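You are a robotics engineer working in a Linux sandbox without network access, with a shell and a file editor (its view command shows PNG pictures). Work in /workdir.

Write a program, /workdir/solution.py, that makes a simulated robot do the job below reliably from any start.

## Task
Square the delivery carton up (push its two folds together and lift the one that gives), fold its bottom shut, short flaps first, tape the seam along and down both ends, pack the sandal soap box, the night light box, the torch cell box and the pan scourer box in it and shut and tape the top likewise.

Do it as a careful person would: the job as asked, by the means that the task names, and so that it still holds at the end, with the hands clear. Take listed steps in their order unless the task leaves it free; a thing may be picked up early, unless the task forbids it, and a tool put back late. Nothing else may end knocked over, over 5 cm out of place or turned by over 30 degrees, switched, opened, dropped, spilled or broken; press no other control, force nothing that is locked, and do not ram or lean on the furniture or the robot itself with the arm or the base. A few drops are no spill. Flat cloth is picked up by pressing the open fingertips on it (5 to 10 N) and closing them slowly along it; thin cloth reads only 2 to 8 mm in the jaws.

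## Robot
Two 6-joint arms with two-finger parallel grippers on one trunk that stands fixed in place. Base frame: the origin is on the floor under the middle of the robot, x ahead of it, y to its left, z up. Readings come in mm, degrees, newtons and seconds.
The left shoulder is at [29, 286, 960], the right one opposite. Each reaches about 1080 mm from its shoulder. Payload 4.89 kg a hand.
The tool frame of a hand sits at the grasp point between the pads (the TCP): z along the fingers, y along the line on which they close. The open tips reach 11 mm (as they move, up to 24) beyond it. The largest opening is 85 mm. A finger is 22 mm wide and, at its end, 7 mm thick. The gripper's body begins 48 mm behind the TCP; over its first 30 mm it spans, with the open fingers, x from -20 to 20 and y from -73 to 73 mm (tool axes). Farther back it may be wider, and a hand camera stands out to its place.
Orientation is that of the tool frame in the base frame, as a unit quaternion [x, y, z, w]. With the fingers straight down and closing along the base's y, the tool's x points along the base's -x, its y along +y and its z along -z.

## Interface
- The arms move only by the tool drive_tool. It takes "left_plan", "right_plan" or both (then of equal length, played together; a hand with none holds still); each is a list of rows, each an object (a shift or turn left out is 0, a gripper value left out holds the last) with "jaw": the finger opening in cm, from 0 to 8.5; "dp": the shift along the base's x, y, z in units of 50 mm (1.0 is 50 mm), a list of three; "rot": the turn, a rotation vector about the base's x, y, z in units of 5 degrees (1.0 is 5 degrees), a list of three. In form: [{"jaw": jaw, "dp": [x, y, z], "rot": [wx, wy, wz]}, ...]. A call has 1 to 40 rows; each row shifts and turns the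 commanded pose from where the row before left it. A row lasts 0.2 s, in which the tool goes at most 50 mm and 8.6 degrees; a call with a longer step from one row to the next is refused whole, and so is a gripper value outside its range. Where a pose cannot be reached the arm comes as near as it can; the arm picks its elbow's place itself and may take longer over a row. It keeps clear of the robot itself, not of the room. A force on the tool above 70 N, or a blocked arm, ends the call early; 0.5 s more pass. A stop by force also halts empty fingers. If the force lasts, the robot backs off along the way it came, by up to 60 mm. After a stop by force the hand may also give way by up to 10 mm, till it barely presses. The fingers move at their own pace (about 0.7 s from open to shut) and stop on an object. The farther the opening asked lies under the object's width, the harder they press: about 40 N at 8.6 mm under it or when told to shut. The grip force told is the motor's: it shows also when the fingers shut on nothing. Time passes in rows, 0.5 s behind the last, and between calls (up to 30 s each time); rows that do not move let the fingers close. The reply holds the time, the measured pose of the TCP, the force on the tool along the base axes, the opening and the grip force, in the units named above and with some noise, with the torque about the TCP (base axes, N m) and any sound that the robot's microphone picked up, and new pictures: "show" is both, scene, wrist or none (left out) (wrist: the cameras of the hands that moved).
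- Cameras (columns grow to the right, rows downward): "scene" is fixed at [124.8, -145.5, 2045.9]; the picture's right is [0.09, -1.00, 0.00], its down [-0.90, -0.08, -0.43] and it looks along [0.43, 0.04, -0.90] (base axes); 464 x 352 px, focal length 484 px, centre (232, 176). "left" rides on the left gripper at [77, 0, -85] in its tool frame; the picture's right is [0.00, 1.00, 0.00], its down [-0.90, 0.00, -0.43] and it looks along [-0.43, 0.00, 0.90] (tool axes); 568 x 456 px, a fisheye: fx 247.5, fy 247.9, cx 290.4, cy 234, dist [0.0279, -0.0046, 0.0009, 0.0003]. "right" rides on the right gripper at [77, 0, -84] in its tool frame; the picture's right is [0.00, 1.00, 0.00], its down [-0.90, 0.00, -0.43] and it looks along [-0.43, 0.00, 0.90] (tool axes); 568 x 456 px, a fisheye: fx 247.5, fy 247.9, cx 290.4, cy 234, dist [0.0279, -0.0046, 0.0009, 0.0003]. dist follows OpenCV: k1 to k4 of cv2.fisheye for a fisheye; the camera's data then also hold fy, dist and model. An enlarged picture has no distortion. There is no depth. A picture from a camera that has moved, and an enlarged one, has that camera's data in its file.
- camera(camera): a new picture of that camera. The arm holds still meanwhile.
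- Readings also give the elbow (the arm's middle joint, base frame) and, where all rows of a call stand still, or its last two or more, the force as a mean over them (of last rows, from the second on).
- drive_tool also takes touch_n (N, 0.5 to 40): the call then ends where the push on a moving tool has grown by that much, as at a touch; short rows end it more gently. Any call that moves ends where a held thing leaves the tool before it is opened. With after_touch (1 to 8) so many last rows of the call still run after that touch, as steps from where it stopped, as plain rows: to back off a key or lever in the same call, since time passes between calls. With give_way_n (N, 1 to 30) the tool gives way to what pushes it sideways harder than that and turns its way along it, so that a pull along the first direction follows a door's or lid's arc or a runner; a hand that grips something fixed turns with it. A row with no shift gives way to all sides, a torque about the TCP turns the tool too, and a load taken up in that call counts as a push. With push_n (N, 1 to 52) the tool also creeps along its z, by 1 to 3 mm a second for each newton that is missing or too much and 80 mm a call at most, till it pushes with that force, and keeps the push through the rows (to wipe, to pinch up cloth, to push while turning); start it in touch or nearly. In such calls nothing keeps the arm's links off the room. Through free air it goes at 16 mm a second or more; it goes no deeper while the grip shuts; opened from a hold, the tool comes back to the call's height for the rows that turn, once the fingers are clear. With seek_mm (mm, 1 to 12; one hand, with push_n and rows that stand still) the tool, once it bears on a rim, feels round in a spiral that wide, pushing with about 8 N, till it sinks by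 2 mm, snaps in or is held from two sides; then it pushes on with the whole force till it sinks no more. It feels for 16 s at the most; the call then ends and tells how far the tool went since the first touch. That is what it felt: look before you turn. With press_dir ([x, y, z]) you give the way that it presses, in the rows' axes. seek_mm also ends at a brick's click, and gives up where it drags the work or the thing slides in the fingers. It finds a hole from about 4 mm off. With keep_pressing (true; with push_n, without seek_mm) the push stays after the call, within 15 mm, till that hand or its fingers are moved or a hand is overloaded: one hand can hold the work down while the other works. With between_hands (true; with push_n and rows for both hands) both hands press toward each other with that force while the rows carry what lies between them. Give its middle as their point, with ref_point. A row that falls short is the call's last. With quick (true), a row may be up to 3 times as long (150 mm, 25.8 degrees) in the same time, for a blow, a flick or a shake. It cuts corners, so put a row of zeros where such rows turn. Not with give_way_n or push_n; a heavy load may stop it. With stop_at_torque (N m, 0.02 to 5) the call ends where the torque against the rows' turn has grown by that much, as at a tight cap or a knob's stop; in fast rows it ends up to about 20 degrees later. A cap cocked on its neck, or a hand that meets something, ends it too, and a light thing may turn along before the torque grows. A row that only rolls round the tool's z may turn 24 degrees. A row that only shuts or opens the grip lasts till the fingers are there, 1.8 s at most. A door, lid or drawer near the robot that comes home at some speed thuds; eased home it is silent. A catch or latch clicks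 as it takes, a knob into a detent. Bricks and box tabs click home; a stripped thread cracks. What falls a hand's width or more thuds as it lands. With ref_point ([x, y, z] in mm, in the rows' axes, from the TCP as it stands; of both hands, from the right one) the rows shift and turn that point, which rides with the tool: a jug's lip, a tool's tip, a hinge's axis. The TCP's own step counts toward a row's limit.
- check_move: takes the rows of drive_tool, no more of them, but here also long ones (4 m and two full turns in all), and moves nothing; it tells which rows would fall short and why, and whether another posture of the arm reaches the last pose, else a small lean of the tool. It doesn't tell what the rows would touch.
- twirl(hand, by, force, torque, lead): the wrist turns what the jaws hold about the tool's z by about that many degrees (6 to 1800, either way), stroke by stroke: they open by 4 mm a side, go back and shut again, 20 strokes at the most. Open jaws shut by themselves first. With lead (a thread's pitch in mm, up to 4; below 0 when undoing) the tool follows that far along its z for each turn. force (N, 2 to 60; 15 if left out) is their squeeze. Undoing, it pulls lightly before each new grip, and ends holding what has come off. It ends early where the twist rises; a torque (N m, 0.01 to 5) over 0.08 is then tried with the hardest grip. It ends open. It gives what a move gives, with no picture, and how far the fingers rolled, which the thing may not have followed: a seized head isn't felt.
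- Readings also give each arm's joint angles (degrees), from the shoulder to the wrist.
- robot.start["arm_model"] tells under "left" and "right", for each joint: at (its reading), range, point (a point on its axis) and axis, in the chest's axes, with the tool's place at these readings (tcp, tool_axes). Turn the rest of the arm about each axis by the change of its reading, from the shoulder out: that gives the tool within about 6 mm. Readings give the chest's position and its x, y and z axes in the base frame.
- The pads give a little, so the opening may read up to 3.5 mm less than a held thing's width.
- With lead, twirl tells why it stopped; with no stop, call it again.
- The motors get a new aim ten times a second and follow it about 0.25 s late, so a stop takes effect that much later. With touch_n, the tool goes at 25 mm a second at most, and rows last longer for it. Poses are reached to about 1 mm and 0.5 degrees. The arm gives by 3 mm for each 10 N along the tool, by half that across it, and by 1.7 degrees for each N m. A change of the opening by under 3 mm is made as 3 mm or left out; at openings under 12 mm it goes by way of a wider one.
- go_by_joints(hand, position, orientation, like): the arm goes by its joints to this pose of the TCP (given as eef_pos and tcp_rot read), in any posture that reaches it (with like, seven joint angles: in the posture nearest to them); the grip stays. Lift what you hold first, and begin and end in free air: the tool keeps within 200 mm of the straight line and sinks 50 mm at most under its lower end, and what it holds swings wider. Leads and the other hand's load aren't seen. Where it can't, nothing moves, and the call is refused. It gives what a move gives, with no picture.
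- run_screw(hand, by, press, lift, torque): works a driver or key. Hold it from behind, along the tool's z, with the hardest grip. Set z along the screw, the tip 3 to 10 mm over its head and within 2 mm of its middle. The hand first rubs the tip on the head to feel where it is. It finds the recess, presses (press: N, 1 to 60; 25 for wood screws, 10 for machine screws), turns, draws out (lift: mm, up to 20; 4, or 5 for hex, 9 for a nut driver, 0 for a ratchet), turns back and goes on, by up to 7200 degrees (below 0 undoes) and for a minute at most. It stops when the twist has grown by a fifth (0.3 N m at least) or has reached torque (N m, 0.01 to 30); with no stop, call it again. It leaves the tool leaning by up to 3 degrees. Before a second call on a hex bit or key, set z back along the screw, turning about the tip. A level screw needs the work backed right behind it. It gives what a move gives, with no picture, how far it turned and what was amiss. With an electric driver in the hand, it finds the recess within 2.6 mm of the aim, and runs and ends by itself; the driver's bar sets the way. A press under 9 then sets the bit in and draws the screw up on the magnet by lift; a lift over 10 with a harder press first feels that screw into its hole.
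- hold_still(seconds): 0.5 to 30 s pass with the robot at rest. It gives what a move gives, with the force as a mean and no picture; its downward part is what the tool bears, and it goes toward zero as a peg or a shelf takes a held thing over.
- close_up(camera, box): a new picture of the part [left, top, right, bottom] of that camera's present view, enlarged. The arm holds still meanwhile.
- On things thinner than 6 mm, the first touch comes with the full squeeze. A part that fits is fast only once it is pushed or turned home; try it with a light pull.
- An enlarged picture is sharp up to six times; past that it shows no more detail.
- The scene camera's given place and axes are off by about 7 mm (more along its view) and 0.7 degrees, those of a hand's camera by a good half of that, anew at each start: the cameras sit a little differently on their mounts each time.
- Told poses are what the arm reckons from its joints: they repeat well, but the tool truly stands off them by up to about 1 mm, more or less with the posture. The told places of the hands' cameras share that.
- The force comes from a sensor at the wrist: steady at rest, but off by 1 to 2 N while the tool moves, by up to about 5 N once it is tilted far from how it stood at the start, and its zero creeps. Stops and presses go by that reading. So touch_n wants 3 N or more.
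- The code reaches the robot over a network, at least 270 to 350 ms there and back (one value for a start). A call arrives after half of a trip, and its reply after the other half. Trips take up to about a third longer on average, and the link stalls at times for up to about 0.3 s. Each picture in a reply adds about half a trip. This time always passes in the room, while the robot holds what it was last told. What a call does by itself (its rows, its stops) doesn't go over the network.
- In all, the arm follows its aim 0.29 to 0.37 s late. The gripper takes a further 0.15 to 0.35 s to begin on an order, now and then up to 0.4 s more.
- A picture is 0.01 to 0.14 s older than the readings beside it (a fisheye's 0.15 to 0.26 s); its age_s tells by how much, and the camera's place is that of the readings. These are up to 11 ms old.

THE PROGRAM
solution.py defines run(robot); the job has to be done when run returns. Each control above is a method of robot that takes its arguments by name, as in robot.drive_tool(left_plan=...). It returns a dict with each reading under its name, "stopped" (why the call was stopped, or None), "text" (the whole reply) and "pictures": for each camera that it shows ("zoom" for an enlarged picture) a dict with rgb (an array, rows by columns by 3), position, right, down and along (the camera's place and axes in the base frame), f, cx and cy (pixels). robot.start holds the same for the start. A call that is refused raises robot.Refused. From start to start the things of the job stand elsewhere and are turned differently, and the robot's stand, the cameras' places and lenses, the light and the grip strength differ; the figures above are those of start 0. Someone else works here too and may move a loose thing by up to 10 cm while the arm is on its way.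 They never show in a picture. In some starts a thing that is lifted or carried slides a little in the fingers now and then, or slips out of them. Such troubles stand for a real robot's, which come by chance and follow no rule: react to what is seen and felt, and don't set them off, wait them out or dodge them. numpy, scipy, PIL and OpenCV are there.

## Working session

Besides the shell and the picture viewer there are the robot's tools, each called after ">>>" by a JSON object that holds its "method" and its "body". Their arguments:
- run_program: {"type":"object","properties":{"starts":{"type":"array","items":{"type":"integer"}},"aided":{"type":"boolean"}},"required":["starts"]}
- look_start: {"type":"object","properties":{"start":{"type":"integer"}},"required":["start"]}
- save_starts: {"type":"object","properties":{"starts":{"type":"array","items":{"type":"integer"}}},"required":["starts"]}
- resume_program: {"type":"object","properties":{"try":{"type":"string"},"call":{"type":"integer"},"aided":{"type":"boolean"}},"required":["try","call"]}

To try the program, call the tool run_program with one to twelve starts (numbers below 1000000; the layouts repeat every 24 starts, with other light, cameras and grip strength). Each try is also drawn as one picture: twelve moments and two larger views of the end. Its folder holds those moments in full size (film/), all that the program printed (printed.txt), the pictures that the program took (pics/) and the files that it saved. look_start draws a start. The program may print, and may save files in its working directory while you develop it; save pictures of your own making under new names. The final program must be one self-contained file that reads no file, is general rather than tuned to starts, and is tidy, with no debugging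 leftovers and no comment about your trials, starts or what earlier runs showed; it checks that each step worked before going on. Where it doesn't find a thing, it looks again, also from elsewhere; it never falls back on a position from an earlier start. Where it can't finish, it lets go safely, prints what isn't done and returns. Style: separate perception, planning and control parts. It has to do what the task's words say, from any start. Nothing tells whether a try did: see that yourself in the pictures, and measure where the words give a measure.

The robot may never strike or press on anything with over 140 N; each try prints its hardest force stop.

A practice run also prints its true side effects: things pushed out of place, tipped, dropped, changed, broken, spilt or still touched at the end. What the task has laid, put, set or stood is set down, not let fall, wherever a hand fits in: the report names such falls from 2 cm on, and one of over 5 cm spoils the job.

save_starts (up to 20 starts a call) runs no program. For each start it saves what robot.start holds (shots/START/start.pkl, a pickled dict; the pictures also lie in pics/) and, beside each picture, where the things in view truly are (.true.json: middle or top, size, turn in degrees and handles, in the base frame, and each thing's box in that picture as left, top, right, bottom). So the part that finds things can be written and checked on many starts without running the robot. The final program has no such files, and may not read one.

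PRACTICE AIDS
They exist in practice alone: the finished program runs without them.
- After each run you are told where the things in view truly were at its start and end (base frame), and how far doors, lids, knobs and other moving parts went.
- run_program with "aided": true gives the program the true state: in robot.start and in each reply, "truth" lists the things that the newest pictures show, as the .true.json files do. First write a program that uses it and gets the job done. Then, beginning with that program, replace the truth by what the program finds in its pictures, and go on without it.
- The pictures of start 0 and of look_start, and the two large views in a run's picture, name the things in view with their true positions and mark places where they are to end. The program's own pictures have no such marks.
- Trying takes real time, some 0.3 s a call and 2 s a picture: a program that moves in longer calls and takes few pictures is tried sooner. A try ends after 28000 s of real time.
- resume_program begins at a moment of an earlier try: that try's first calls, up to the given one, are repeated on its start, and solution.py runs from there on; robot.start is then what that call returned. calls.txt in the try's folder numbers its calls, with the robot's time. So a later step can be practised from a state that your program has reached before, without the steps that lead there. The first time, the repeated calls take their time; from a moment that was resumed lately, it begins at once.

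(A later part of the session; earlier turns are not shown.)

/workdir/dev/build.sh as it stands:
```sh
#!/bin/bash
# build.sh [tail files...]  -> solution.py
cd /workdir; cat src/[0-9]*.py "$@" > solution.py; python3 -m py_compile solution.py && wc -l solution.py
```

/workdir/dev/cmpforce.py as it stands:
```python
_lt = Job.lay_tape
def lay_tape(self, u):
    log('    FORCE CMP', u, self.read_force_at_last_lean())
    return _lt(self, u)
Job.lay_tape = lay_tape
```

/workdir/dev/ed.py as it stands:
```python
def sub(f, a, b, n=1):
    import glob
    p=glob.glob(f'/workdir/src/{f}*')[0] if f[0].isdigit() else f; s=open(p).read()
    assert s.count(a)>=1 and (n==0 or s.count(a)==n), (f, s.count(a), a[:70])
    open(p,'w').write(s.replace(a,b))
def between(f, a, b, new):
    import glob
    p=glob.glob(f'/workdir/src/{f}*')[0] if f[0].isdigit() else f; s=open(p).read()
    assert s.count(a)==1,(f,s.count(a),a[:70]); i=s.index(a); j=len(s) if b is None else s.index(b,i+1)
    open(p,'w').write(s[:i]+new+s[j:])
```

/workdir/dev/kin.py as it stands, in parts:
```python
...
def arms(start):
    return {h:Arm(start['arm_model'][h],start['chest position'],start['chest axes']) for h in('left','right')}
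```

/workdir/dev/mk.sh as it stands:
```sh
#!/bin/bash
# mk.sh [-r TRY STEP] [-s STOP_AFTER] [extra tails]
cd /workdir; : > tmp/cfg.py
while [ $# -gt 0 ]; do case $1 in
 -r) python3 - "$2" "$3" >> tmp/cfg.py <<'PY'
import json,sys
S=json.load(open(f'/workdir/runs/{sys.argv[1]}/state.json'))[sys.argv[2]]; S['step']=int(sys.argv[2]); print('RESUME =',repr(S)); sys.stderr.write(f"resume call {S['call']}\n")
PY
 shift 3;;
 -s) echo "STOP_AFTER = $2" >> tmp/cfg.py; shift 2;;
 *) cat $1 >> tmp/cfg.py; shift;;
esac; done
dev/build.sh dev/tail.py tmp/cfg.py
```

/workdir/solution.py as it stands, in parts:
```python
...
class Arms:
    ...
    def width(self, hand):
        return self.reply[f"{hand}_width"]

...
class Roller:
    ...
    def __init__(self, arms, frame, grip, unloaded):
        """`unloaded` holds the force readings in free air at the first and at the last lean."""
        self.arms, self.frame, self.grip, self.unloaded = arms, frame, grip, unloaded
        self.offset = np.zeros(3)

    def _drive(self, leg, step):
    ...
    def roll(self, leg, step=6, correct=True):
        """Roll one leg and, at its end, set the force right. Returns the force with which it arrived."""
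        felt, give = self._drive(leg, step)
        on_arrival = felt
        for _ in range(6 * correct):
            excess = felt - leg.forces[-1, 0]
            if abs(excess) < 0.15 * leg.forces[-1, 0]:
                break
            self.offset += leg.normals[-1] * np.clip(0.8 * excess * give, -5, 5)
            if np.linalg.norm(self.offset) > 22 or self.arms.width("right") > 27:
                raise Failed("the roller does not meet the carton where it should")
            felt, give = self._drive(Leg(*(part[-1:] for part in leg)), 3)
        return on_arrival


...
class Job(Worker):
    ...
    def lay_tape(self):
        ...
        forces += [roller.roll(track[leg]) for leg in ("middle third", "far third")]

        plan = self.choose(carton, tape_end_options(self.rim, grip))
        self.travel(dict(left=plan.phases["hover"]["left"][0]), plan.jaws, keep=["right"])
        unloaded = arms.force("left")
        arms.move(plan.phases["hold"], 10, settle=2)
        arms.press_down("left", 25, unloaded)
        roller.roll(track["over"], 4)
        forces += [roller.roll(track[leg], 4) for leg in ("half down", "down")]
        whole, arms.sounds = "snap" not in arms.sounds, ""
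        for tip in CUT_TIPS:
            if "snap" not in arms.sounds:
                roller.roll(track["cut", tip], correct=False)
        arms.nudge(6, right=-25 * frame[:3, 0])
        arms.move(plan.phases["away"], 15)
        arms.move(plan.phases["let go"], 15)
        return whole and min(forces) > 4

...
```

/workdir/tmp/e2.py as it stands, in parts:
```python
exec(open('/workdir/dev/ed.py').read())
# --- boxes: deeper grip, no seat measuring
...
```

```bash
cd /workdir && awk '/^== 14/,/^== 15/' runs/047_start58/log.txt | grep -v ' cam ' | cut -c1-190 | sed -n 8,60p
```

```text
  288 t966 grip_gun:2054 r3 R[ 397.4 -637.4  772.8] F[-2.1 -0.8  2.1] w22/33 
  289 t970 pick_gun:2064 r10 R[ 397.8 -636.9  881.7] F[-1.1 -0.7 -2.9] w22/33 
    in hand gun (array([ 1.6, -0.2, -2. ]), array([ 0.1, -1. , -0.2]))
      handle seen [ 356.  -655.2  881.7] true [359.0, -653.0, 878.0]
  291 t979 travel:1704 r40 L[ 429.9  329.8 1179.4] F[ 0.3 -0.3  0.7] w85/0 R[ 453.2 -198.6 1147.1] F[-2.3 -2.  -3.9] w22/33 
  292 t983 travel:1704 r12 L[ 429.2  330.3 1179.3] F[ 0.1 -0.3  0.9] w85/0 R[ 288.1  -73.4 1091. ] F[-2.6 -1.5 -1.5] w22/32 
  293 t984 lay_tape:2210 r0 L[ 429.2  330.3 1179.3] F[ 0.3 -0.5  0.8] w85/0 R[ 288.1  -73.5 1091. ] F[-2.7 -1.5 -1.6] w22/33 
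  294 t993 travel:1704 r40 L[ 443.8  -97.4 1002. ] F[ 0.7 -0.1  0.8] w85/0 R[ 602.9 -333.7 1080. ] F[ 0.   0.2 -1.3] w22/32 
  295 t995 travel:1704 r5 L[ 396.1 -160.1  969.9] F[1.1 0.5 0.9] w85/0 R[ 599.4 -332.6 1061.3] F[ 0.1  0.5 -1.6] w22/33 
    locate carton [ 457.4 -211.3  -39.6   90.    90.    53.1   52.6] share 0.83 moved 1.5 spread [0.3 0.3 0.2 4.  4.  1.1 0.8] TRUE [ 506. -152.  792.  -40.]
    confirm 1.4586893665826288 [ 457.  -210.9  -39.7] [90.  90.  53.  52.5]
    in hand gun (array([-1.5, -0.1, -0.4]), array([ 0.1, -2.5, -0. ]))
      handle seen [ 596.2 -331.8 1105.3] true [599.0, -328.0, 1101.0]
  299 t1001 lay_tape:2216 r14 L[ 396.8 -161.3  864.7] F[ 3.6 -2.3 11.2] w87/4 
  300 t1003 lay_tape:2217 r4 L[ 396.8 -161.4  861.3] F[ 2.9 -0.2 11.7] w88/5 
  301 t1005 lay_tape:2217 r4 L[ 396.8 -161.5  858. ] F[ 2.   0.5 13. ] w88/5 
  302 t1006 lay_tape:2217 r4 L[ 396.9 -161.4  856.4] F[ 1.8  1.5 15.6] w88/5 
  303 t1008 lay_tape:2217 r3 L[ 396.9 -161.4  856.2] F[ 1.2  2.2 19.8] w88/5 
  304 t1010 lay_tape:2217 r3 L[ 396.9 -161.4  856.2] F[ 1.   2.2 22. ] w88/5 
  305 t1012 lay_tape:2218 r9 R[ 591.4 -325.3  993.2] F[ 0.2  0.5 -1.3] w22/33 
  306 t1016 new:2395 r11 R[ 560.8 -300.6  994.7] F[ 5.1 -3.6 -1.4] w22/32 heard: rip 
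      roller at [113.7   0.   60.4] lean 4 want 7.5 felt 6.4 offset [0. 0. 0.]
  307 t1019 new:2395 r13 R[ 540.8 -282.9 1027.3] F[ 4.3 -3.7 -3.1] w22/33 heard: rip, rip 
      roller at [113.7   0.   93.4] lean 12 want 7.5 felt 6.0 offset [0. 0. 0.]
  308 t1021 new:2395 r4 R[ 539.9 -282.3 1027.8] F[ 4.5 -4.5 -2.4] w22/33 
      roller at [113.7   0.   93.4] lean 12 want 7.5 felt 6.7 offset [-1.8  0.   0. ]
  309 t1026 new:2395 r19 R[ 513.6 -260.8 1056.3] F[ 1.3 -2.  17.5] w23/32 heard: rip 
      roller at [ 90.    0.  105.4] lean 14 want 9.0 felt 18.9 offset [-1.8  0.   0. ]
  310 t1028 new:2395 r5 R[ 513.3 -260.6 1056.8] F[ 0.6 -1.3 10.9] w22/33 
      roller at [ 90.    0.  105.4] lean 14 want 9.0 felt 12.3 offset [-1.8  0.   3.6]
  311 t1030 new:2395 r4 R[ 513.7 -261.1 1056.8] F[ 0.6 -1.2 10.1] w22/34 
      roller at [ 90.    0.  105.4] lean 14 want 9.0 felt 11.5 offset [-1.8  0.   4.8]
  312 t1031 new:2395 r4 R[ 514.1 -260.  1056.9] F[ 0.4 -1.5  8.3] w22/32 
      roller at [ 90.    0.  105.4] lean 14 want 9.0 felt 9.7 offset [-1.8  0.   5.7]
  313 t1034 new:2395 r10 R[ 495.5 -245.7 1057.3] F[ 1.5 -1.3 13. ] w22/33 heard: rip 
      roller at [ 35.    0.  105.4] lean 5 want 11.0 felt 14.3 offset [-1.8  0.   5.7]
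  314 t1036 new:2395 r4 R[ 495.7 -245.8 1057.3] F[ 1.1 -0.9 11.4] w22/33 
      roller at [ 35.    0.  105.4] lean 5 want 11.0 felt 12.7 offset [-1.8  0.   6.9]
  315 t1038 new:2395 r4 R[ 494.7 -245.4 1057.3] F[ 1.3 -0.3  9.4] w22/33 heard: rip 
      roller at [ 35.    0.  105.4] lean 5 want 11.0 felt 10.7 offset [-1.8  0.   7.5]
  316 t1040 lay_tape:2223 r10 L[ 395.  -159.2  889. ] F[ 1.5  0.4 -0.4] w85/0 stopped in row 4 (left hand): the held thing left the tool; the comman
  317 t1042 lay_tape:2223 r7 L[ 357.1 -127.5  969.8] F[ 1.5 -0.7  0. ] w85/0 
  318 t1048 travel:1704 r26 L[ 429.8  330.1 1179.1] F[ 0.2 -1.2 -0.1] w85/0 R[ 496.  -245.2 1057.5] F[ 0.1 -0.1 -1.4] w22/32 
  319 t1055 new:2395 r28 R[ 388.  -157.8 1049.5] F[-0.2 -1.5  4.6] w22/33 heard: rip, rip, rip 
      roller at [-35.    0.  105.4] lean 25 want 11.0 felt 6.0 offset [-1.8  0.   7.5]
  320 t1057 new:2395 r4 R[ 387.7 -157.7 1049.5] F[-1.8 -1.2  9.6] w22/33 
      roller at [-35.    0.  105.4] lean 25 want 11.0 felt 11.0 offset [-1.8  0.   5.4]
  321 t1064 new:2395 r32 R[ 283.   -71.3 1001.5] F[-2.3 -2.6  3.7] w22/33 heard: rip, rip, rip 
      roller at [-90.    0.  105.4] lean 52 want 10.0 felt 5.3 offset [-1.8  0.   5.4]
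  322 t1066 new:2395 r5 R[282.8 -71.2 999.9] F[-3.2 -1.1  8. ] w22/33 
      roller at [-90.    0.  105.4] lean 52 want 10.0 felt 9.6 offset [-1.8  0.   2. ]
  323 t1073 travel:1704 r26 L[ 542.6 -208.5  942. ] F[1.5 1.1 1.4] w20/0 R[282.9 -71.4 999.7] F[-2.8 -1.5  7.1] w22/33 
  324 t1076 lay_tape:2231 r10 L[ 542.7 -208.7  871.9] F[1.4 0.  1.5] w20/0 
```

```bash
cd /workdir && awk '/^== 5/,/^== 6/' runs/047_start51/log.txt | grep -E 'roller at|heard|in hand|handle seen|PRINT' | cut -c1-190 | sed -n 1,70p
```

```text
    in hand gun (array([ 1. ,  0.1, -2. ]), array([ 0. , -1.8,  0.1]))
      handle seen [ 386.8 -591.7  883.2] true [389.0, -589.0, 881.0]
    in hand gun (array([ 0.4,  0. , -2. ]), array([-0. , -1.8, -0.2]))
      handle seen [ 519.2 -190.7 1180.7] true [521.0, -187.0, 1177.0]
  126 t425 new:2395 r11 R[ 476.7 -170.9 1066.5] F[ 4.8 -1.4 -4.8] w22/20 heard: rip 
      roller at [113.7   0.  133.7] lean 4 want 7.5 felt 5.2 offset [0. 0. 0.]
      roller at [113.7   0.  133.7] lean 4 want 7.5 felt 6.6 offset [-2.7  0.   0. ]
  128 t431 new:2395 r13 R[ 449.5 -160.9 1098.8] F[ 5.1 -1.4 -6.7] w22/21 heard: rip, rip 
      roller at [113.7   0.  166.7] lean 12 want 7.5 felt 5.7 offset [-2.7  0.   0. ]
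      roller at [113.7   0.  166.7] lean 12 want 7.5 felt 6.4 offset [-4.9  0.   0. ]
  130 t437 new:2395 r19 R[ 417.2 -150.3 1125. ] F[ 2.1 -0.3  9. ] w23/20 heard: rip 
      roller at [ 90.    0.  178.7] lean 14 want 9.0 felt 14.2 offset [-4.9  0.   0. ]
      roller at [ 90.    0.  178.7] lean 14 want 9.0 felt 13.0 offset [-4.9  0.   1.9]
      roller at [ 90.    0.  178.7] lean 14 want 9.0 felt 9.1 offset [-4.9  0.   3.3]
  133 t444 new:2395 r10 R[ 394.1 -141.6 1126.3] F[ 1.7 -0.1 10.7] w22/21 heard: rip 
      roller at [ 35.    0.  178.7] lean 5 want 11.0 felt 15.6 offset [-4.9  0.   3.3]
  134 t446 new:2395 r4 R[ 394.2 -141.1 1126.3] F[1.7 0.5 6.3] w22/21 heard: rip 
      roller at [ 35.    0.  178.7] lean 5 want 11.0 felt 11.2 offset [-4.9  0.   5. ]
  137 t462 new:2395 r28 R[ 263.   -93.  1119.5] F[0.1 0.  2.2] w22/21 heard: rip, rip, rip 
      roller at [-35.    0.  178.7] lean 25 want 11.0 felt 7.7 offset [-4.9  0.   5. ]
      roller at [-35.    0.  178.7] lean 25 want 11.0 felt 12.1 offset [-4.9  0.   3.6]
  139 t471 new:2395 r32 R[ 135.5  -46.8 1072.5] F[-0.4  0.   0.6] w22/21 heard: rip, rip, rip 
      roller at [-90.    0.  178.7] lean 52 want 10.0 felt 6.8 offset [-4.9  0.   3.6]
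      roller at [-90.    0.  178.7] lean 52 want 10.0 felt 10.0 offset [-4.9  0.   1.3]
  146 t494 new:2395 r28 R[ 113.9  -38.1 1057. ] F[-6.8  2.2 -4.7] w23/20 heard: rip, rip 
      roller at [-113.7    0.   164.7] lean 52 want 8.5 felt 5.7 offset [-4.9  0.   1.3]
      roller at [-113.7    0.   164.7] lean 52 want 8.5 felt 6.1 offset [-2.7  0.   1.3]
      roller at [-113.7    0.   164.7] lean 52 want 8.5 felt 7.4 offset [-0.7  0.   1.3]
  149 t500 new:2395 r8 R[ 117.9  -39.5 1041.1] F[-6.9  2.5 -4.6] w24/21 heard: rip 
      roller at [-113.7    0.   148.7] lean 52 want 8.5 felt 5.9 offset [-0.7  0.   1.3]
      roller at [-113.7    0.   148.7] lean 52 want 8.5 felt 7.3 offset [1.4 0.  1.3]
  151 t505 new:2395 r8 R[ 120.2  -40.5 1026.4] F[-7.6  2.6 -4. ] w25/21 heard: rip 
      roller at [-113.7    0.   133.7] lean 52 want 8.5 felt 6.6 offset [1.4 0.  1.3]
      roller at [-113.7    0.   133.7] lean 52 want 8.5 felt 6.7 offset [3.  0.  1.3]
  153 t508 new:2395 r4 R[ 121.6  -41.6 1026.6] F[-10.6   3.1  -3.3] w25/20 heard: snap 
      roller at [-113.7    0.   133.7] lean 52 want 8.5 felt 9.6 offset [4.5 0.  1.3]
      roller at [-113.7    0.   133.7] lean 42 want 8.5 felt 7.7 offset [4.5 0.  1.3]
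      roller at [-115.1    0.   134.5] lean 38 want 8.5 felt 7.4 offset [4.5 0.  1.3]
      roller at [-116.5    0.   135.3] lean 34 want 8.5 felt 7.6 offset [4.5 0.  1.3]
      roller at [-117.9    0.   136.1] lean 30 want 8.5 felt 8.7 offset [4.5 0.  1.3]
      roller at [-119.3    0.   136.9] lean 26 want 8.5 felt 8.9 offset [4.5 0.  1.3]
    in hand gun (array([-0.9,  0.3, -0.9]), array([-0. , -0.5,  0.1]))
      handle seen [ 388.8 -589.9  880.4] true [392.0, -587.0, 875.0]
PRINT Could not tape the bottom: the tape may not stick all along
    in hand gun (array([ 1.3,  0.3, -1.6]), array([ 0. , -1.6,  0.2]))
      handle seen [ 389.  -590.8  883. ] true [391.0, -588.0, 880.0]
    in hand gun (array([-5.7, -0.1, -1.8]), array([ 0. , -4.1, -0. ]))
      handle seen [ 571.6 -194.  1174.5] true [574.0, -189.0, 1170.0]
  212 t666 new:2395 r11 R[ 527.3 -172.4 1072.3] F[ 5.1 -0.8 -4.6] w22/21 heard: rip 
      roller at [113.7   0.  133.7] lean 4 want 7.5 felt 5.3 offset [0. 0. 0.]
      roller at [113.7   0.  133.7] lean 4 want 7.5 felt 5.7 offset [-2.6  0.   0. ]
      roller at [113.7   0.  133.7] lean 4 want 7.5 felt 6.7 offset [-4.8  0.   0. ]
  215 t673 new:2395 r13 R[ 498.4 -161.8 1104.5] F[ 5.5 -1.5 -5.7] w22/21 heard: rip, rip 
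      roller at [113.7   0.  166.7] lean 12 want 7.5 felt 6.0 offset [-4.8  0.   0. ]
      roller at [113.7   0.  166.7] lean 12 want 7.5 felt 6.7 offset [-6.6  0.   0. ]
  217 t680 new:2395 r19 R[ 465.3 -150.  1131.8] F[ 1.5 -0.7 11.4] w23/21 heard: rip 
      roller at [ 90.    0.  178.7] lean 14 want 9.0 felt 17.2 offset [-6.6  0.   0. ]
  218 t682 new:2395 r4 R[ 465.2 -149.8 1132.5] F[1.2 0.2 7.8] w22/21 heard: rip 
      roller at [ 90.    0.  178.7] lean 14 want 9.0 felt 13.6 offset [-6.6  0.   3. ]
      roller at [ 90.    0.  178.7] lean 14 want 9.0 felt 10.4 offset [-6.6  0.   4.6]
      roller at [ 90.    0.  178.7] lean 14 want 9.0 felt 8.0 offset [-6.6  0.   5.1]
  221 t688 new:2395 r10 R[ 443.9 -141.7 1133.1] F[ 1.1 -0.4  4.1] w22/20 heard: rip 
      roller at [ 35.    0.  178.7] lean 5 want 11.0 felt 9.7 offset [-6.6  0.   5.1]
  224 t704 new:2395 r28 R[ 311.6  -92.5 1125.3] F[0.6 0.4 1.6] w22/21 heard: rip, rip, rip 
      roller at [-35.    0.  178.7] lean 25 want 11.0 felt 7.5 offset [-6.6  0.   5.1]
      roller at [-35.    0.  178.7] lean 25 want 11.0 felt 11.5 offset [-6.6  0.   3.7]
  226 t713 new:2395 r32 R[ 183.5  -44.2 1077.2] F[-1.3 -0.4 -0.7] w22/21 heard: rip, rip, rip 
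      roller at [-90.    0.  178.7] lean 52 want 10.0 felt 5.7 offset [-6.6  0.   3.7]
      roller at [-90.    0.  178.7] lean 52 want 10.0 felt 9.9 offset [-6.6  0.   0.5]
  233 t736 new:2395 r28 R[ 161.5  -35.3 1060.9] F[-6.5  2.1 -4.8] w23/22 heard: rip, rip 
```

```bash
cd /workdir && grep -n 'def roller_track' src/50_manoeuvres.py && awk '/^# ---- taping/,/^# ---- packing/' src/50_manoeuvres.py | head -90
```

```text
272:def roller_track(rim):
```

```bash
cd /workdir && sed -n 255,335p src/50_manoeuvres.py; grep -n -A32 '^def untaped' src/45_scene.py src/40_vision.py | cut -d- -f3- | cut -c1-170
```

```text
                                 dict(left=50, right=50), swept=apply(frame, grid((80, 160, 250), (-90, 0, 90), (-60, 30, 120)))))
    return options


def gun_sliding_options(bulk, target):
    """The gun is slid over the table to `target`. Where room is short it is taken steeply, from ahead or by its handle's end."""
    frames = np.array([blend(np.eye(4), target, t) for t in np.linspace(0, 1, 9)])
    swept, options = apply(frames, np.vstack(bulk) * (X + Y) - ROOT * Z).reshape(-1, 3), []
    for along, tilt, cost in ((32, 45, 0), (32, 80, 0), (32, 105, 18), (-30, 45, 25), (-30, 80, 25), (-35, 28, 28)):
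        grip = gun_grip(tilt, along) @ turn(180 * (tilt > 90) * Z)
        taking, = gun_handling_options([grip])
        phases = {"hover": taking.phases["hover"], "reach": taking.phases["reach"], "slide": dict(right=frames @ grip),
                  "leave": dict(right=target @ taking.phases["hover"]["right"])}
        options.append(taking._replace(phases=phases, swept=swept, cost=cost))
    return options


def roller_track(rim):
    """The roller's way up one end wall, along the seam and down the other, in legs.

    The long flaps end short of the walls, so each edge is a pair of steps. The roller climbs them only
    when it trails, and would lodge between them on its way down if it were pressed on there.
    """
    end, flap_end, top = HALF_LENGTH + CARD / 2, HALF_LENGTH - 5.3, rim + CARD / 2
    stations = {  # x, depth under the top, the normal's angle, the gun's lean and the force
        "press": [(end, TAIL, 0, START_LEAN, 7.5)],
        "up": [(end, 12, 0, 12, 7.5)],
        "onto": [(end, 5, 0, 14, 7.5), (end, 5, 45, 14, 8), (flap_end, 0, 35, 14, 8), (flap_end, 0, 90, 14, 5.5), (90, 0, 90, 14, 9)],
        "near third": [(35, 0, 90, 5, 11)],
        "middle third": [(-35, 0, 90, 25, 11)],
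        "far third": [(-90, 0, 90, END_LEAN, 10)],
        "over": [(-flap_end, 0, 90, END_LEAN, 9), (-flap_end, 0, 110, END_LEAN, 6), (-end, 3, 135, END_LEAN, -4),
                 (-end, 7, 180, END_LEAN, -3), (-end, 9, 180, END_LEAN, 8.5), (-end, 14, 180, END_LEAN, 8.5)],
        "half down": [(-end, 30, 180, END_LEAN, 8.5)],
        "down": [(-end, TAIL, 180, END_LEAN, 8.5)]}
    for tip in CUT_TIPS:
        stations["cut", tip] = [(-end - 0.35 * tip, TAIL - 0.2 * tip, 180, BLADE_LEAN - tip, 8.5)]
    track, last = {}, stations["press"][0]
    for name, goals in stations.items():
        rows = [last]
        for goal in goals:
            rows.append(np.linspace(last, goal, 2 + int(np.max(abs(np.subtract(goal, last)) / [20, 20, 15, 4, 20])))[1:])
            last = goal
        x, depth, angle, lean, force = np.vstack(rows).T[..., None]
        track[name] = Leg(X * x + Z * (top - depth), X * cosd(angle) + Z * sind(angle), lean, force)
    return track


def gun_poses(leg, grip, stand_off=0.0):
    """Tool poses that hold the roller `stand_off` away from a leg of its track."""
    centres = leg.points + leg.normals * (ROLLER_RADIUS + stand_off)
    return pose_of(centres, leaning(leg.leans, X), -Y) @ shift(-GUN_ROLLER) @ grip


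def tape_start_options(rim, grip):
    """The left fingers hold both long flaps down ahead of the gun, which tapes up its end wall and a third of the seam."""
    track, options = roller_track(rim), []
    start = gun_poses(track["press"], grip, 30)[:1]
    for ahead, lean, camera in itertools.product((75, 95), (20, 35), (1, -1)):
        def straddle(heights):
            point = -ahead * X + Z * (rim + CARD / 2 + 11 * sind(lean) + column(heights))
            return fingertip(point, leaning(lean, X), camera * X, 85)
        options.append(Manoeuvre({"hover": dict(left=straddle(110), right=moved(start, [10, 0, 70])),
                                  "hold": dict(left=straddle([45, 0])), "ready": dict(right=start),
                                  "roll": dict(right=np.vstack([gun_poses(track[leg], grip) for leg in ("press", "onto", "near third")])),
                                  "let go": dict(left=moved(straddle(0), [0, 0, 25], [-50, 0, 110]))},
                                 dict(left=85, right=22), dict(right=load_of(GUN_BALLS, grip))))
    return options


def tape_middle_options(rim, grip):
    """The gun runs on alone."""
    middle, far = (dict(right=gun_poses(roller_track(rim)[leg], grip)) for leg in ("middle third", "far third"))
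    return [Manoeuvre({"middle third": middle, "far third": far}, dict(right=22), dict(right=load_of(GUN_BALLS, grip)))]


def tape_end_options(rim, grip):
    """The left fingers press on the taped top, behind the gun, while it runs down the far wall and cuts."""
    track, options = roller_track(rim), []
    edge = gun_poses(track["far third"], grip)[-1:]
    cut = gun_poses(track["cut", CUT_TIPS[-1]], grip)
src/45_scene.py:220:def untaped(views, frame, rim):
    """The stretches of the seam and the end walls on which no view shows a band unlike the card beside it."""
    end, top = HALF_LENGTH + CARD / 2, rim + CARD / 2
    stretches = {"the seam": (grid(np.arange(-100, 101, 20), [0], [top]), Z),
                 "the left end": (grid([-end], [0], top - np.array([10, 22, 34])), -X),
                 "the right end": (grid([end], [0], top - np.array([10, 22, 34])), X)}
    bare = []
    for name, (points, normal) in stretches.items():
        contrasts = []
        for view in views:
            if unit(view.pose()[:3, 3] - apply(frame, points).mean(0)) @ frame[:3, :3] @ normal > 0.1:
                pixels = view.project(apply(frame, points[:, None] + Y * column([-10, 10, -42, 42])))
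                colours = np.stack([lookup(np.ascontiguousarray(layer), pixels)
                                    for layer in (*np.moveaxis(view.hue, -1, 0), 0.3 * np.log(view.light + 0.02))], -1)
                contrasts.append(np.linalg.norm(colours[:, :2] - colours[:, 2:], axis=-1))
        if contrasts and (np.max(contrasts, axis=0).min(-1) < 0.06).mean() > 0.15:
            bare.append(name)
    return bare
```

```bash
cd /workdir && awk '/^== 14/,/^== 15/' runs/047_start58/log.txt | grep -v ' cam ' | cut -c1-170 | sed -n 61,85p; awk '/^== 5/,/^== 6/' runs/047_start51/log.txt | grep -E 'roller at|new:|in hand|handle seen|PRINT' | cut -c1-150 | awk '/233 t736/,0' | head -34; for r in runs/047_* runs/042_*; do echo $r $(grep -m1 pick_gun $r/log.txt | grep -o 'w[0-9]*/[0-9]*') $(grep -A1 'snap' $r/log.txt | grep -o 'lean [0-9]*' ); done
```

```text
  325 t1077 lay_tape:2232 r4 L[ 542.9 -208.9  871.2] F[-0.5  0.7  8.3] w20/0 
  326 t1079 lay_tape:2232 r4 L[ 543.1 -208.9  870.8] F[-1.4  2.  17.7] w21/2 
  327 t1082 lay_tape:2232 r3 L[ 543.2 -209.   870.8] F[-1.3  3.1 22.9] w20/3 
  328 t1084 lay_tape:2232 r3 L[ 543.4 -209.   870.7] F[-3.2  3.7 24.9] w20/4 
  329 t1090 new:2395 r28 R[259.6 -52.3 996.3] F[-21.1  15.   29.3] w22/33 heard: rip 
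      roller at [-113.7    0.    91.4] lean 52 want 8.5 felt 76.5 offset [-1.8  0.   2. ]
  330 t1092 new:2395 r5 R[257.8 -50.7 993.9] F[-15.1  10.7  23.6] w22/33 
      roller at [-113.7    0.    91.4] lean 52 want 8.5 felt 57.7 offset [-6.8  0.   2. ]
  331 t1094 new:2395 r5 R[256.  -49.1 992. ] F[-8.1  5.1 16.6] w22/33 
      roller at [-113.7    0.    91.4] lean 52 want 8.5 felt 34.8 offset [-11.8   0.    2. ]
  332 t1096 new:2395 r5 R[255.5 -46.8 984.8] F[-2.3 -1.3 -2.4] w22/33 
      roller at [-113.7    0.    91.4] lean 52 want 8.5 felt -0.2 offset [-16.8   0.    2. ]
  333 t1098 new:2395 r5 R[258.  -49.4 985.2] F[-4.9  0.9 -2.5] w22/33 
      roller at [-113.7    0.    91.4] lean 52 want 8.5 felt 3.2 offset [-11.8   0.    2. ]
  334 t1100 new:2395 r5 R[260.9 -51.8 985.6] F[-8.8  4.3 -1.7] w22/33 heard: rip 
      roller at [-113.7    0.    91.4] lean 52 want 8.5 felt 8.4 offset [-7.5  0.   2. ]
  335 t1103 new:2395 r8 R[260.6 -51.9 969.1] F[-7.7  3.2 -1.5] w22/32 heard: rip 
      roller at [-113.7    0.    75.4] lean 52 want 8.5 felt 6.8 offset [-7.5  0.   2. ]
  336 t1104 new:2395 r4 R[261.5 -52.3 969.2] F[-9.2  4.5 -1.1] w22/32 
      roller at [-113.7    0.    75.4] lean 52 want 8.5 felt 8.8 offset [-6.1  0.   2. ]
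  337 t1107 new:2395 r8 R[261.3 -52.9 954.2] F[-9.2  4.3 -1.2] w22/33 heard: rip 
      roller at [-113.7    0.    60.4] lean 52 want 8.5 felt 8.7 offset [-6.1  0.   2. ]
  338 t1110 new:2395 r10 R[282.6 -70.3 973.3] F[-8.7  4.6 -1.3] w22/33 heard: snap 
      roller at [-113.7    0.    60.4] lean 42 want 8.5 felt 8.7 offset [-6.1  0.   2. ]
  339 t1112 lay_tape:2239 r7 R[266.5 -56.  972.8] F[-1.5 -1.7 -2.6] w22/33 
  233 t736 new:2395 r28 R[ 161.5  -35.3 1060.9] F[-6.5  2.1 -4.8] w23/22 heard: rip, rip 
      roller at [-113.7    0.   164.7] lean 52 want 8.5 felt 6.3 offset [-6.6  0.   0.5]
  234 t738 new:2395 r4 R[ 162.6  -36.5 1061.1] F[-6.5  2.4 -5. ] w23/21 
      roller at [-113.7    0.   164.7] lean 52 want 8.5 felt 6.4 offset [-4.8  0.   0.5]
  235 t740 new:2395 r4 R[ 164.3  -36.7 1060.9] F[-6.9  2.1 -5.3] w24/21 
      roller at [-113.7    0.   164.7] lean 52 want 8.5 felt 6.7 offset [-3.   0.   0.5]
  236 t742 new:2395 r4 R[ 165.9  -37.4 1060.8] F[-7.4  1.9 -4.7] w24/21 heard: rip 
      roller at [-113.7    0.   164.7] lean 52 want 8.5 felt 7.1 offset [-1.5  0.   0.5]
  237 t744 new:2395 r4 R[ 167.   -37.7 1060.7] F[-7.1  2.1 -4.8] w24/21 
      roller at [-113.7    0.   164.7] lean 52 want 8.5 felt 6.8 offset [-0.3  0.   0.5]
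  238 t745 new:2395 r4 R[ 168.8  -38.3 1060.4] F[-7.7  2.1 -4.8] w25/21 
      roller at [-113.7    0.   164.7] lean 52 want 8.5 felt 7.4 offset [1.  0.  0.5]
  239 t748 new:2395 r8 R[ 166.7  -37.9 1048.7] F[-12.4   3.3   5.4] w25/21 heard: snap 
      roller at [-113.7    0.   148.7] lean 52 want 8.5 felt 25.8 offset [1.  0.  0.5]
  240 t750 new:2395 r5 R[ 165.2  -37.2 1044.2] F[-2.6  0.9 -5.1] w25/21 
      roller at [-113.7    0.   148.7] lean 52 want 8.5 felt 2.2 offset [-4.   0.   0.5]
  241 t752 new:2395 r5 R[ 167.6  -38.2 1044.6] F[-9.   2.2 -3.2] w25/21 
      roller at [-113.7    0.   148.7] lean 52 want 8.5 felt 8.7 offset [1.  0.  0.5]
  242 t755 new:2395 r8 R[ 167.7  -38.6 1030.1] F[-8.   1.6 -3.2] w25/20 heard: rip, snap 
      roller at [-113.7    0.   133.7] lean 52 want 8.5 felt 7.5 offset [1.  0.  0.5]
  243 t758 new:2395 r10 R[ 194.8  -48.  1049.3] F[-8.2  3.6 -3.3] w25/21 
      roller at [-113.7    0.   133.7] lean 42 want 8.5 felt 8.5 offset [1.  0.  0.5]
  244 t760 new:2395 r8 R[ 205.   -52.2 1055.6] F[-6.7  2.3 -5. ] w25/21 
      roller at [-115.1    0.   134.5] lean 38 want 8.5 felt 6.6 offset [1.  0.  0.5]
  245 t763 new:2395 r8 R[ 215.5  -56.  1061.6] F[-7.2  2.2 -5.3] w25/21 
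      roller at [-116.5    0.   135.3] lean 34 want 8.5 felt 7.1 offset [1.  0.  0.5]
  246 t766 new:2395 r8 R[ 225.8  -59.5 1067.6] F[-8.8  3.5 -3.1] w25/20 
      roller at [-117.9    0.   136.1] lean 30 want 8.5 felt 9.1 offset [1.  0.  0.5]
  247 t768 new:2395 r8 R[ 237.   -63.9 1072.3] F[-8.9  3.2 -1.8] w25/21 
      roller at [-119.3    0.   136.9] lean 26 want 8.5 felt 9.1 offset [1.  0.  0.5]
    in hand gun (array([-0.8, -0.1, -1.2]), array([ 0.1, -1.4, -0.1]))
      handle seen [ 391.7 -589.8  882.7] true [396.0, -586.0, 875.0]
runs/047_start50 w22/43 lean 42 lean 42
runs/047_start51 w22/20 lean 52 lean 52 lean 52
runs/047_start58 w22/33 lean 42 lean 42
runs/047_start59 w22/30 lean 42
runs/047_start60 w22/32 lean 42 lean 42
runs/047_start61 w22/39 lean 42 lean 42
runs/047_start63 w22/41 lean 42 lean 42
runs/047_start64
runs/047_start65 w22/24 lean 42 lean 42
runs/047_start67 w22/41 lean 42 lean 42
runs/047_start68 w22/36 lean 42 lean 42
runs/047_start70 w22/37 lean 42 lean 42
runs/042_start28 w22/43 lean 42 lean 42
runs/042_start29 w22/31 lean 42 lean 42
runs/042_start30 w22/21 lean 42 lean 42
runs/042_start31 w22/20 lean 42 lean 42
runs/042_start34 w22/33 lean 42 lean 12 lean 42
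runs/042_start38 w22/23 lean 42 lean 42
runs/042_start39 w22/40 lean 42 lean 42
runs/042_start41 w22/24 lean 42 lean 42
runs/042_start42 w22/37 lean 42 lean 42
runs/042_start43 w22/43 lean 42
runs/042_start45 w22/30 lean 42 lean 42
runs/042_start47 w22/44 lean 42 lean 42
```

```bash
cd /workdir && cat > tmp/e.py <<'EOF'
exec(open('/workdir/dev/ed.py').read())
sub('60','''        self.offset = np.zeros(3)
''','''        self.offset, self.opening = np.zeros(3), arms.width("right")
''')
sub('60','''            if abs(excess) < 0.15 * leg.forces[-1, 0]:
                break
''','''            prised = self.arms.width("right") > self.opening + 0.8  # pressed harder, the gun would turn in the fingers
            if abs(excess) < 0.15 * leg.forces[-1, 0] or (prised and -3 < excess < 0):
                break
''')
sub('70','''        forces += [roller.roll(track[leg], 4) for leg in ("half down", "down")]
        whole, arms.sounds = "snap" not in arms.sounds, ""
''','''        forces.append(roller.roll(track["half down"], 4))
        whole, arms.sounds = "snap" not in arms.sounds, ""
        forces.append(roller.roll(track["down"], 4))
''')
EOF
python3 tmp/e.py && dev/mk.sh dev/drops.py dev/cmpforce.py && cp solution.py tmp/sol048.py
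```

```text
2510 solution.py
```

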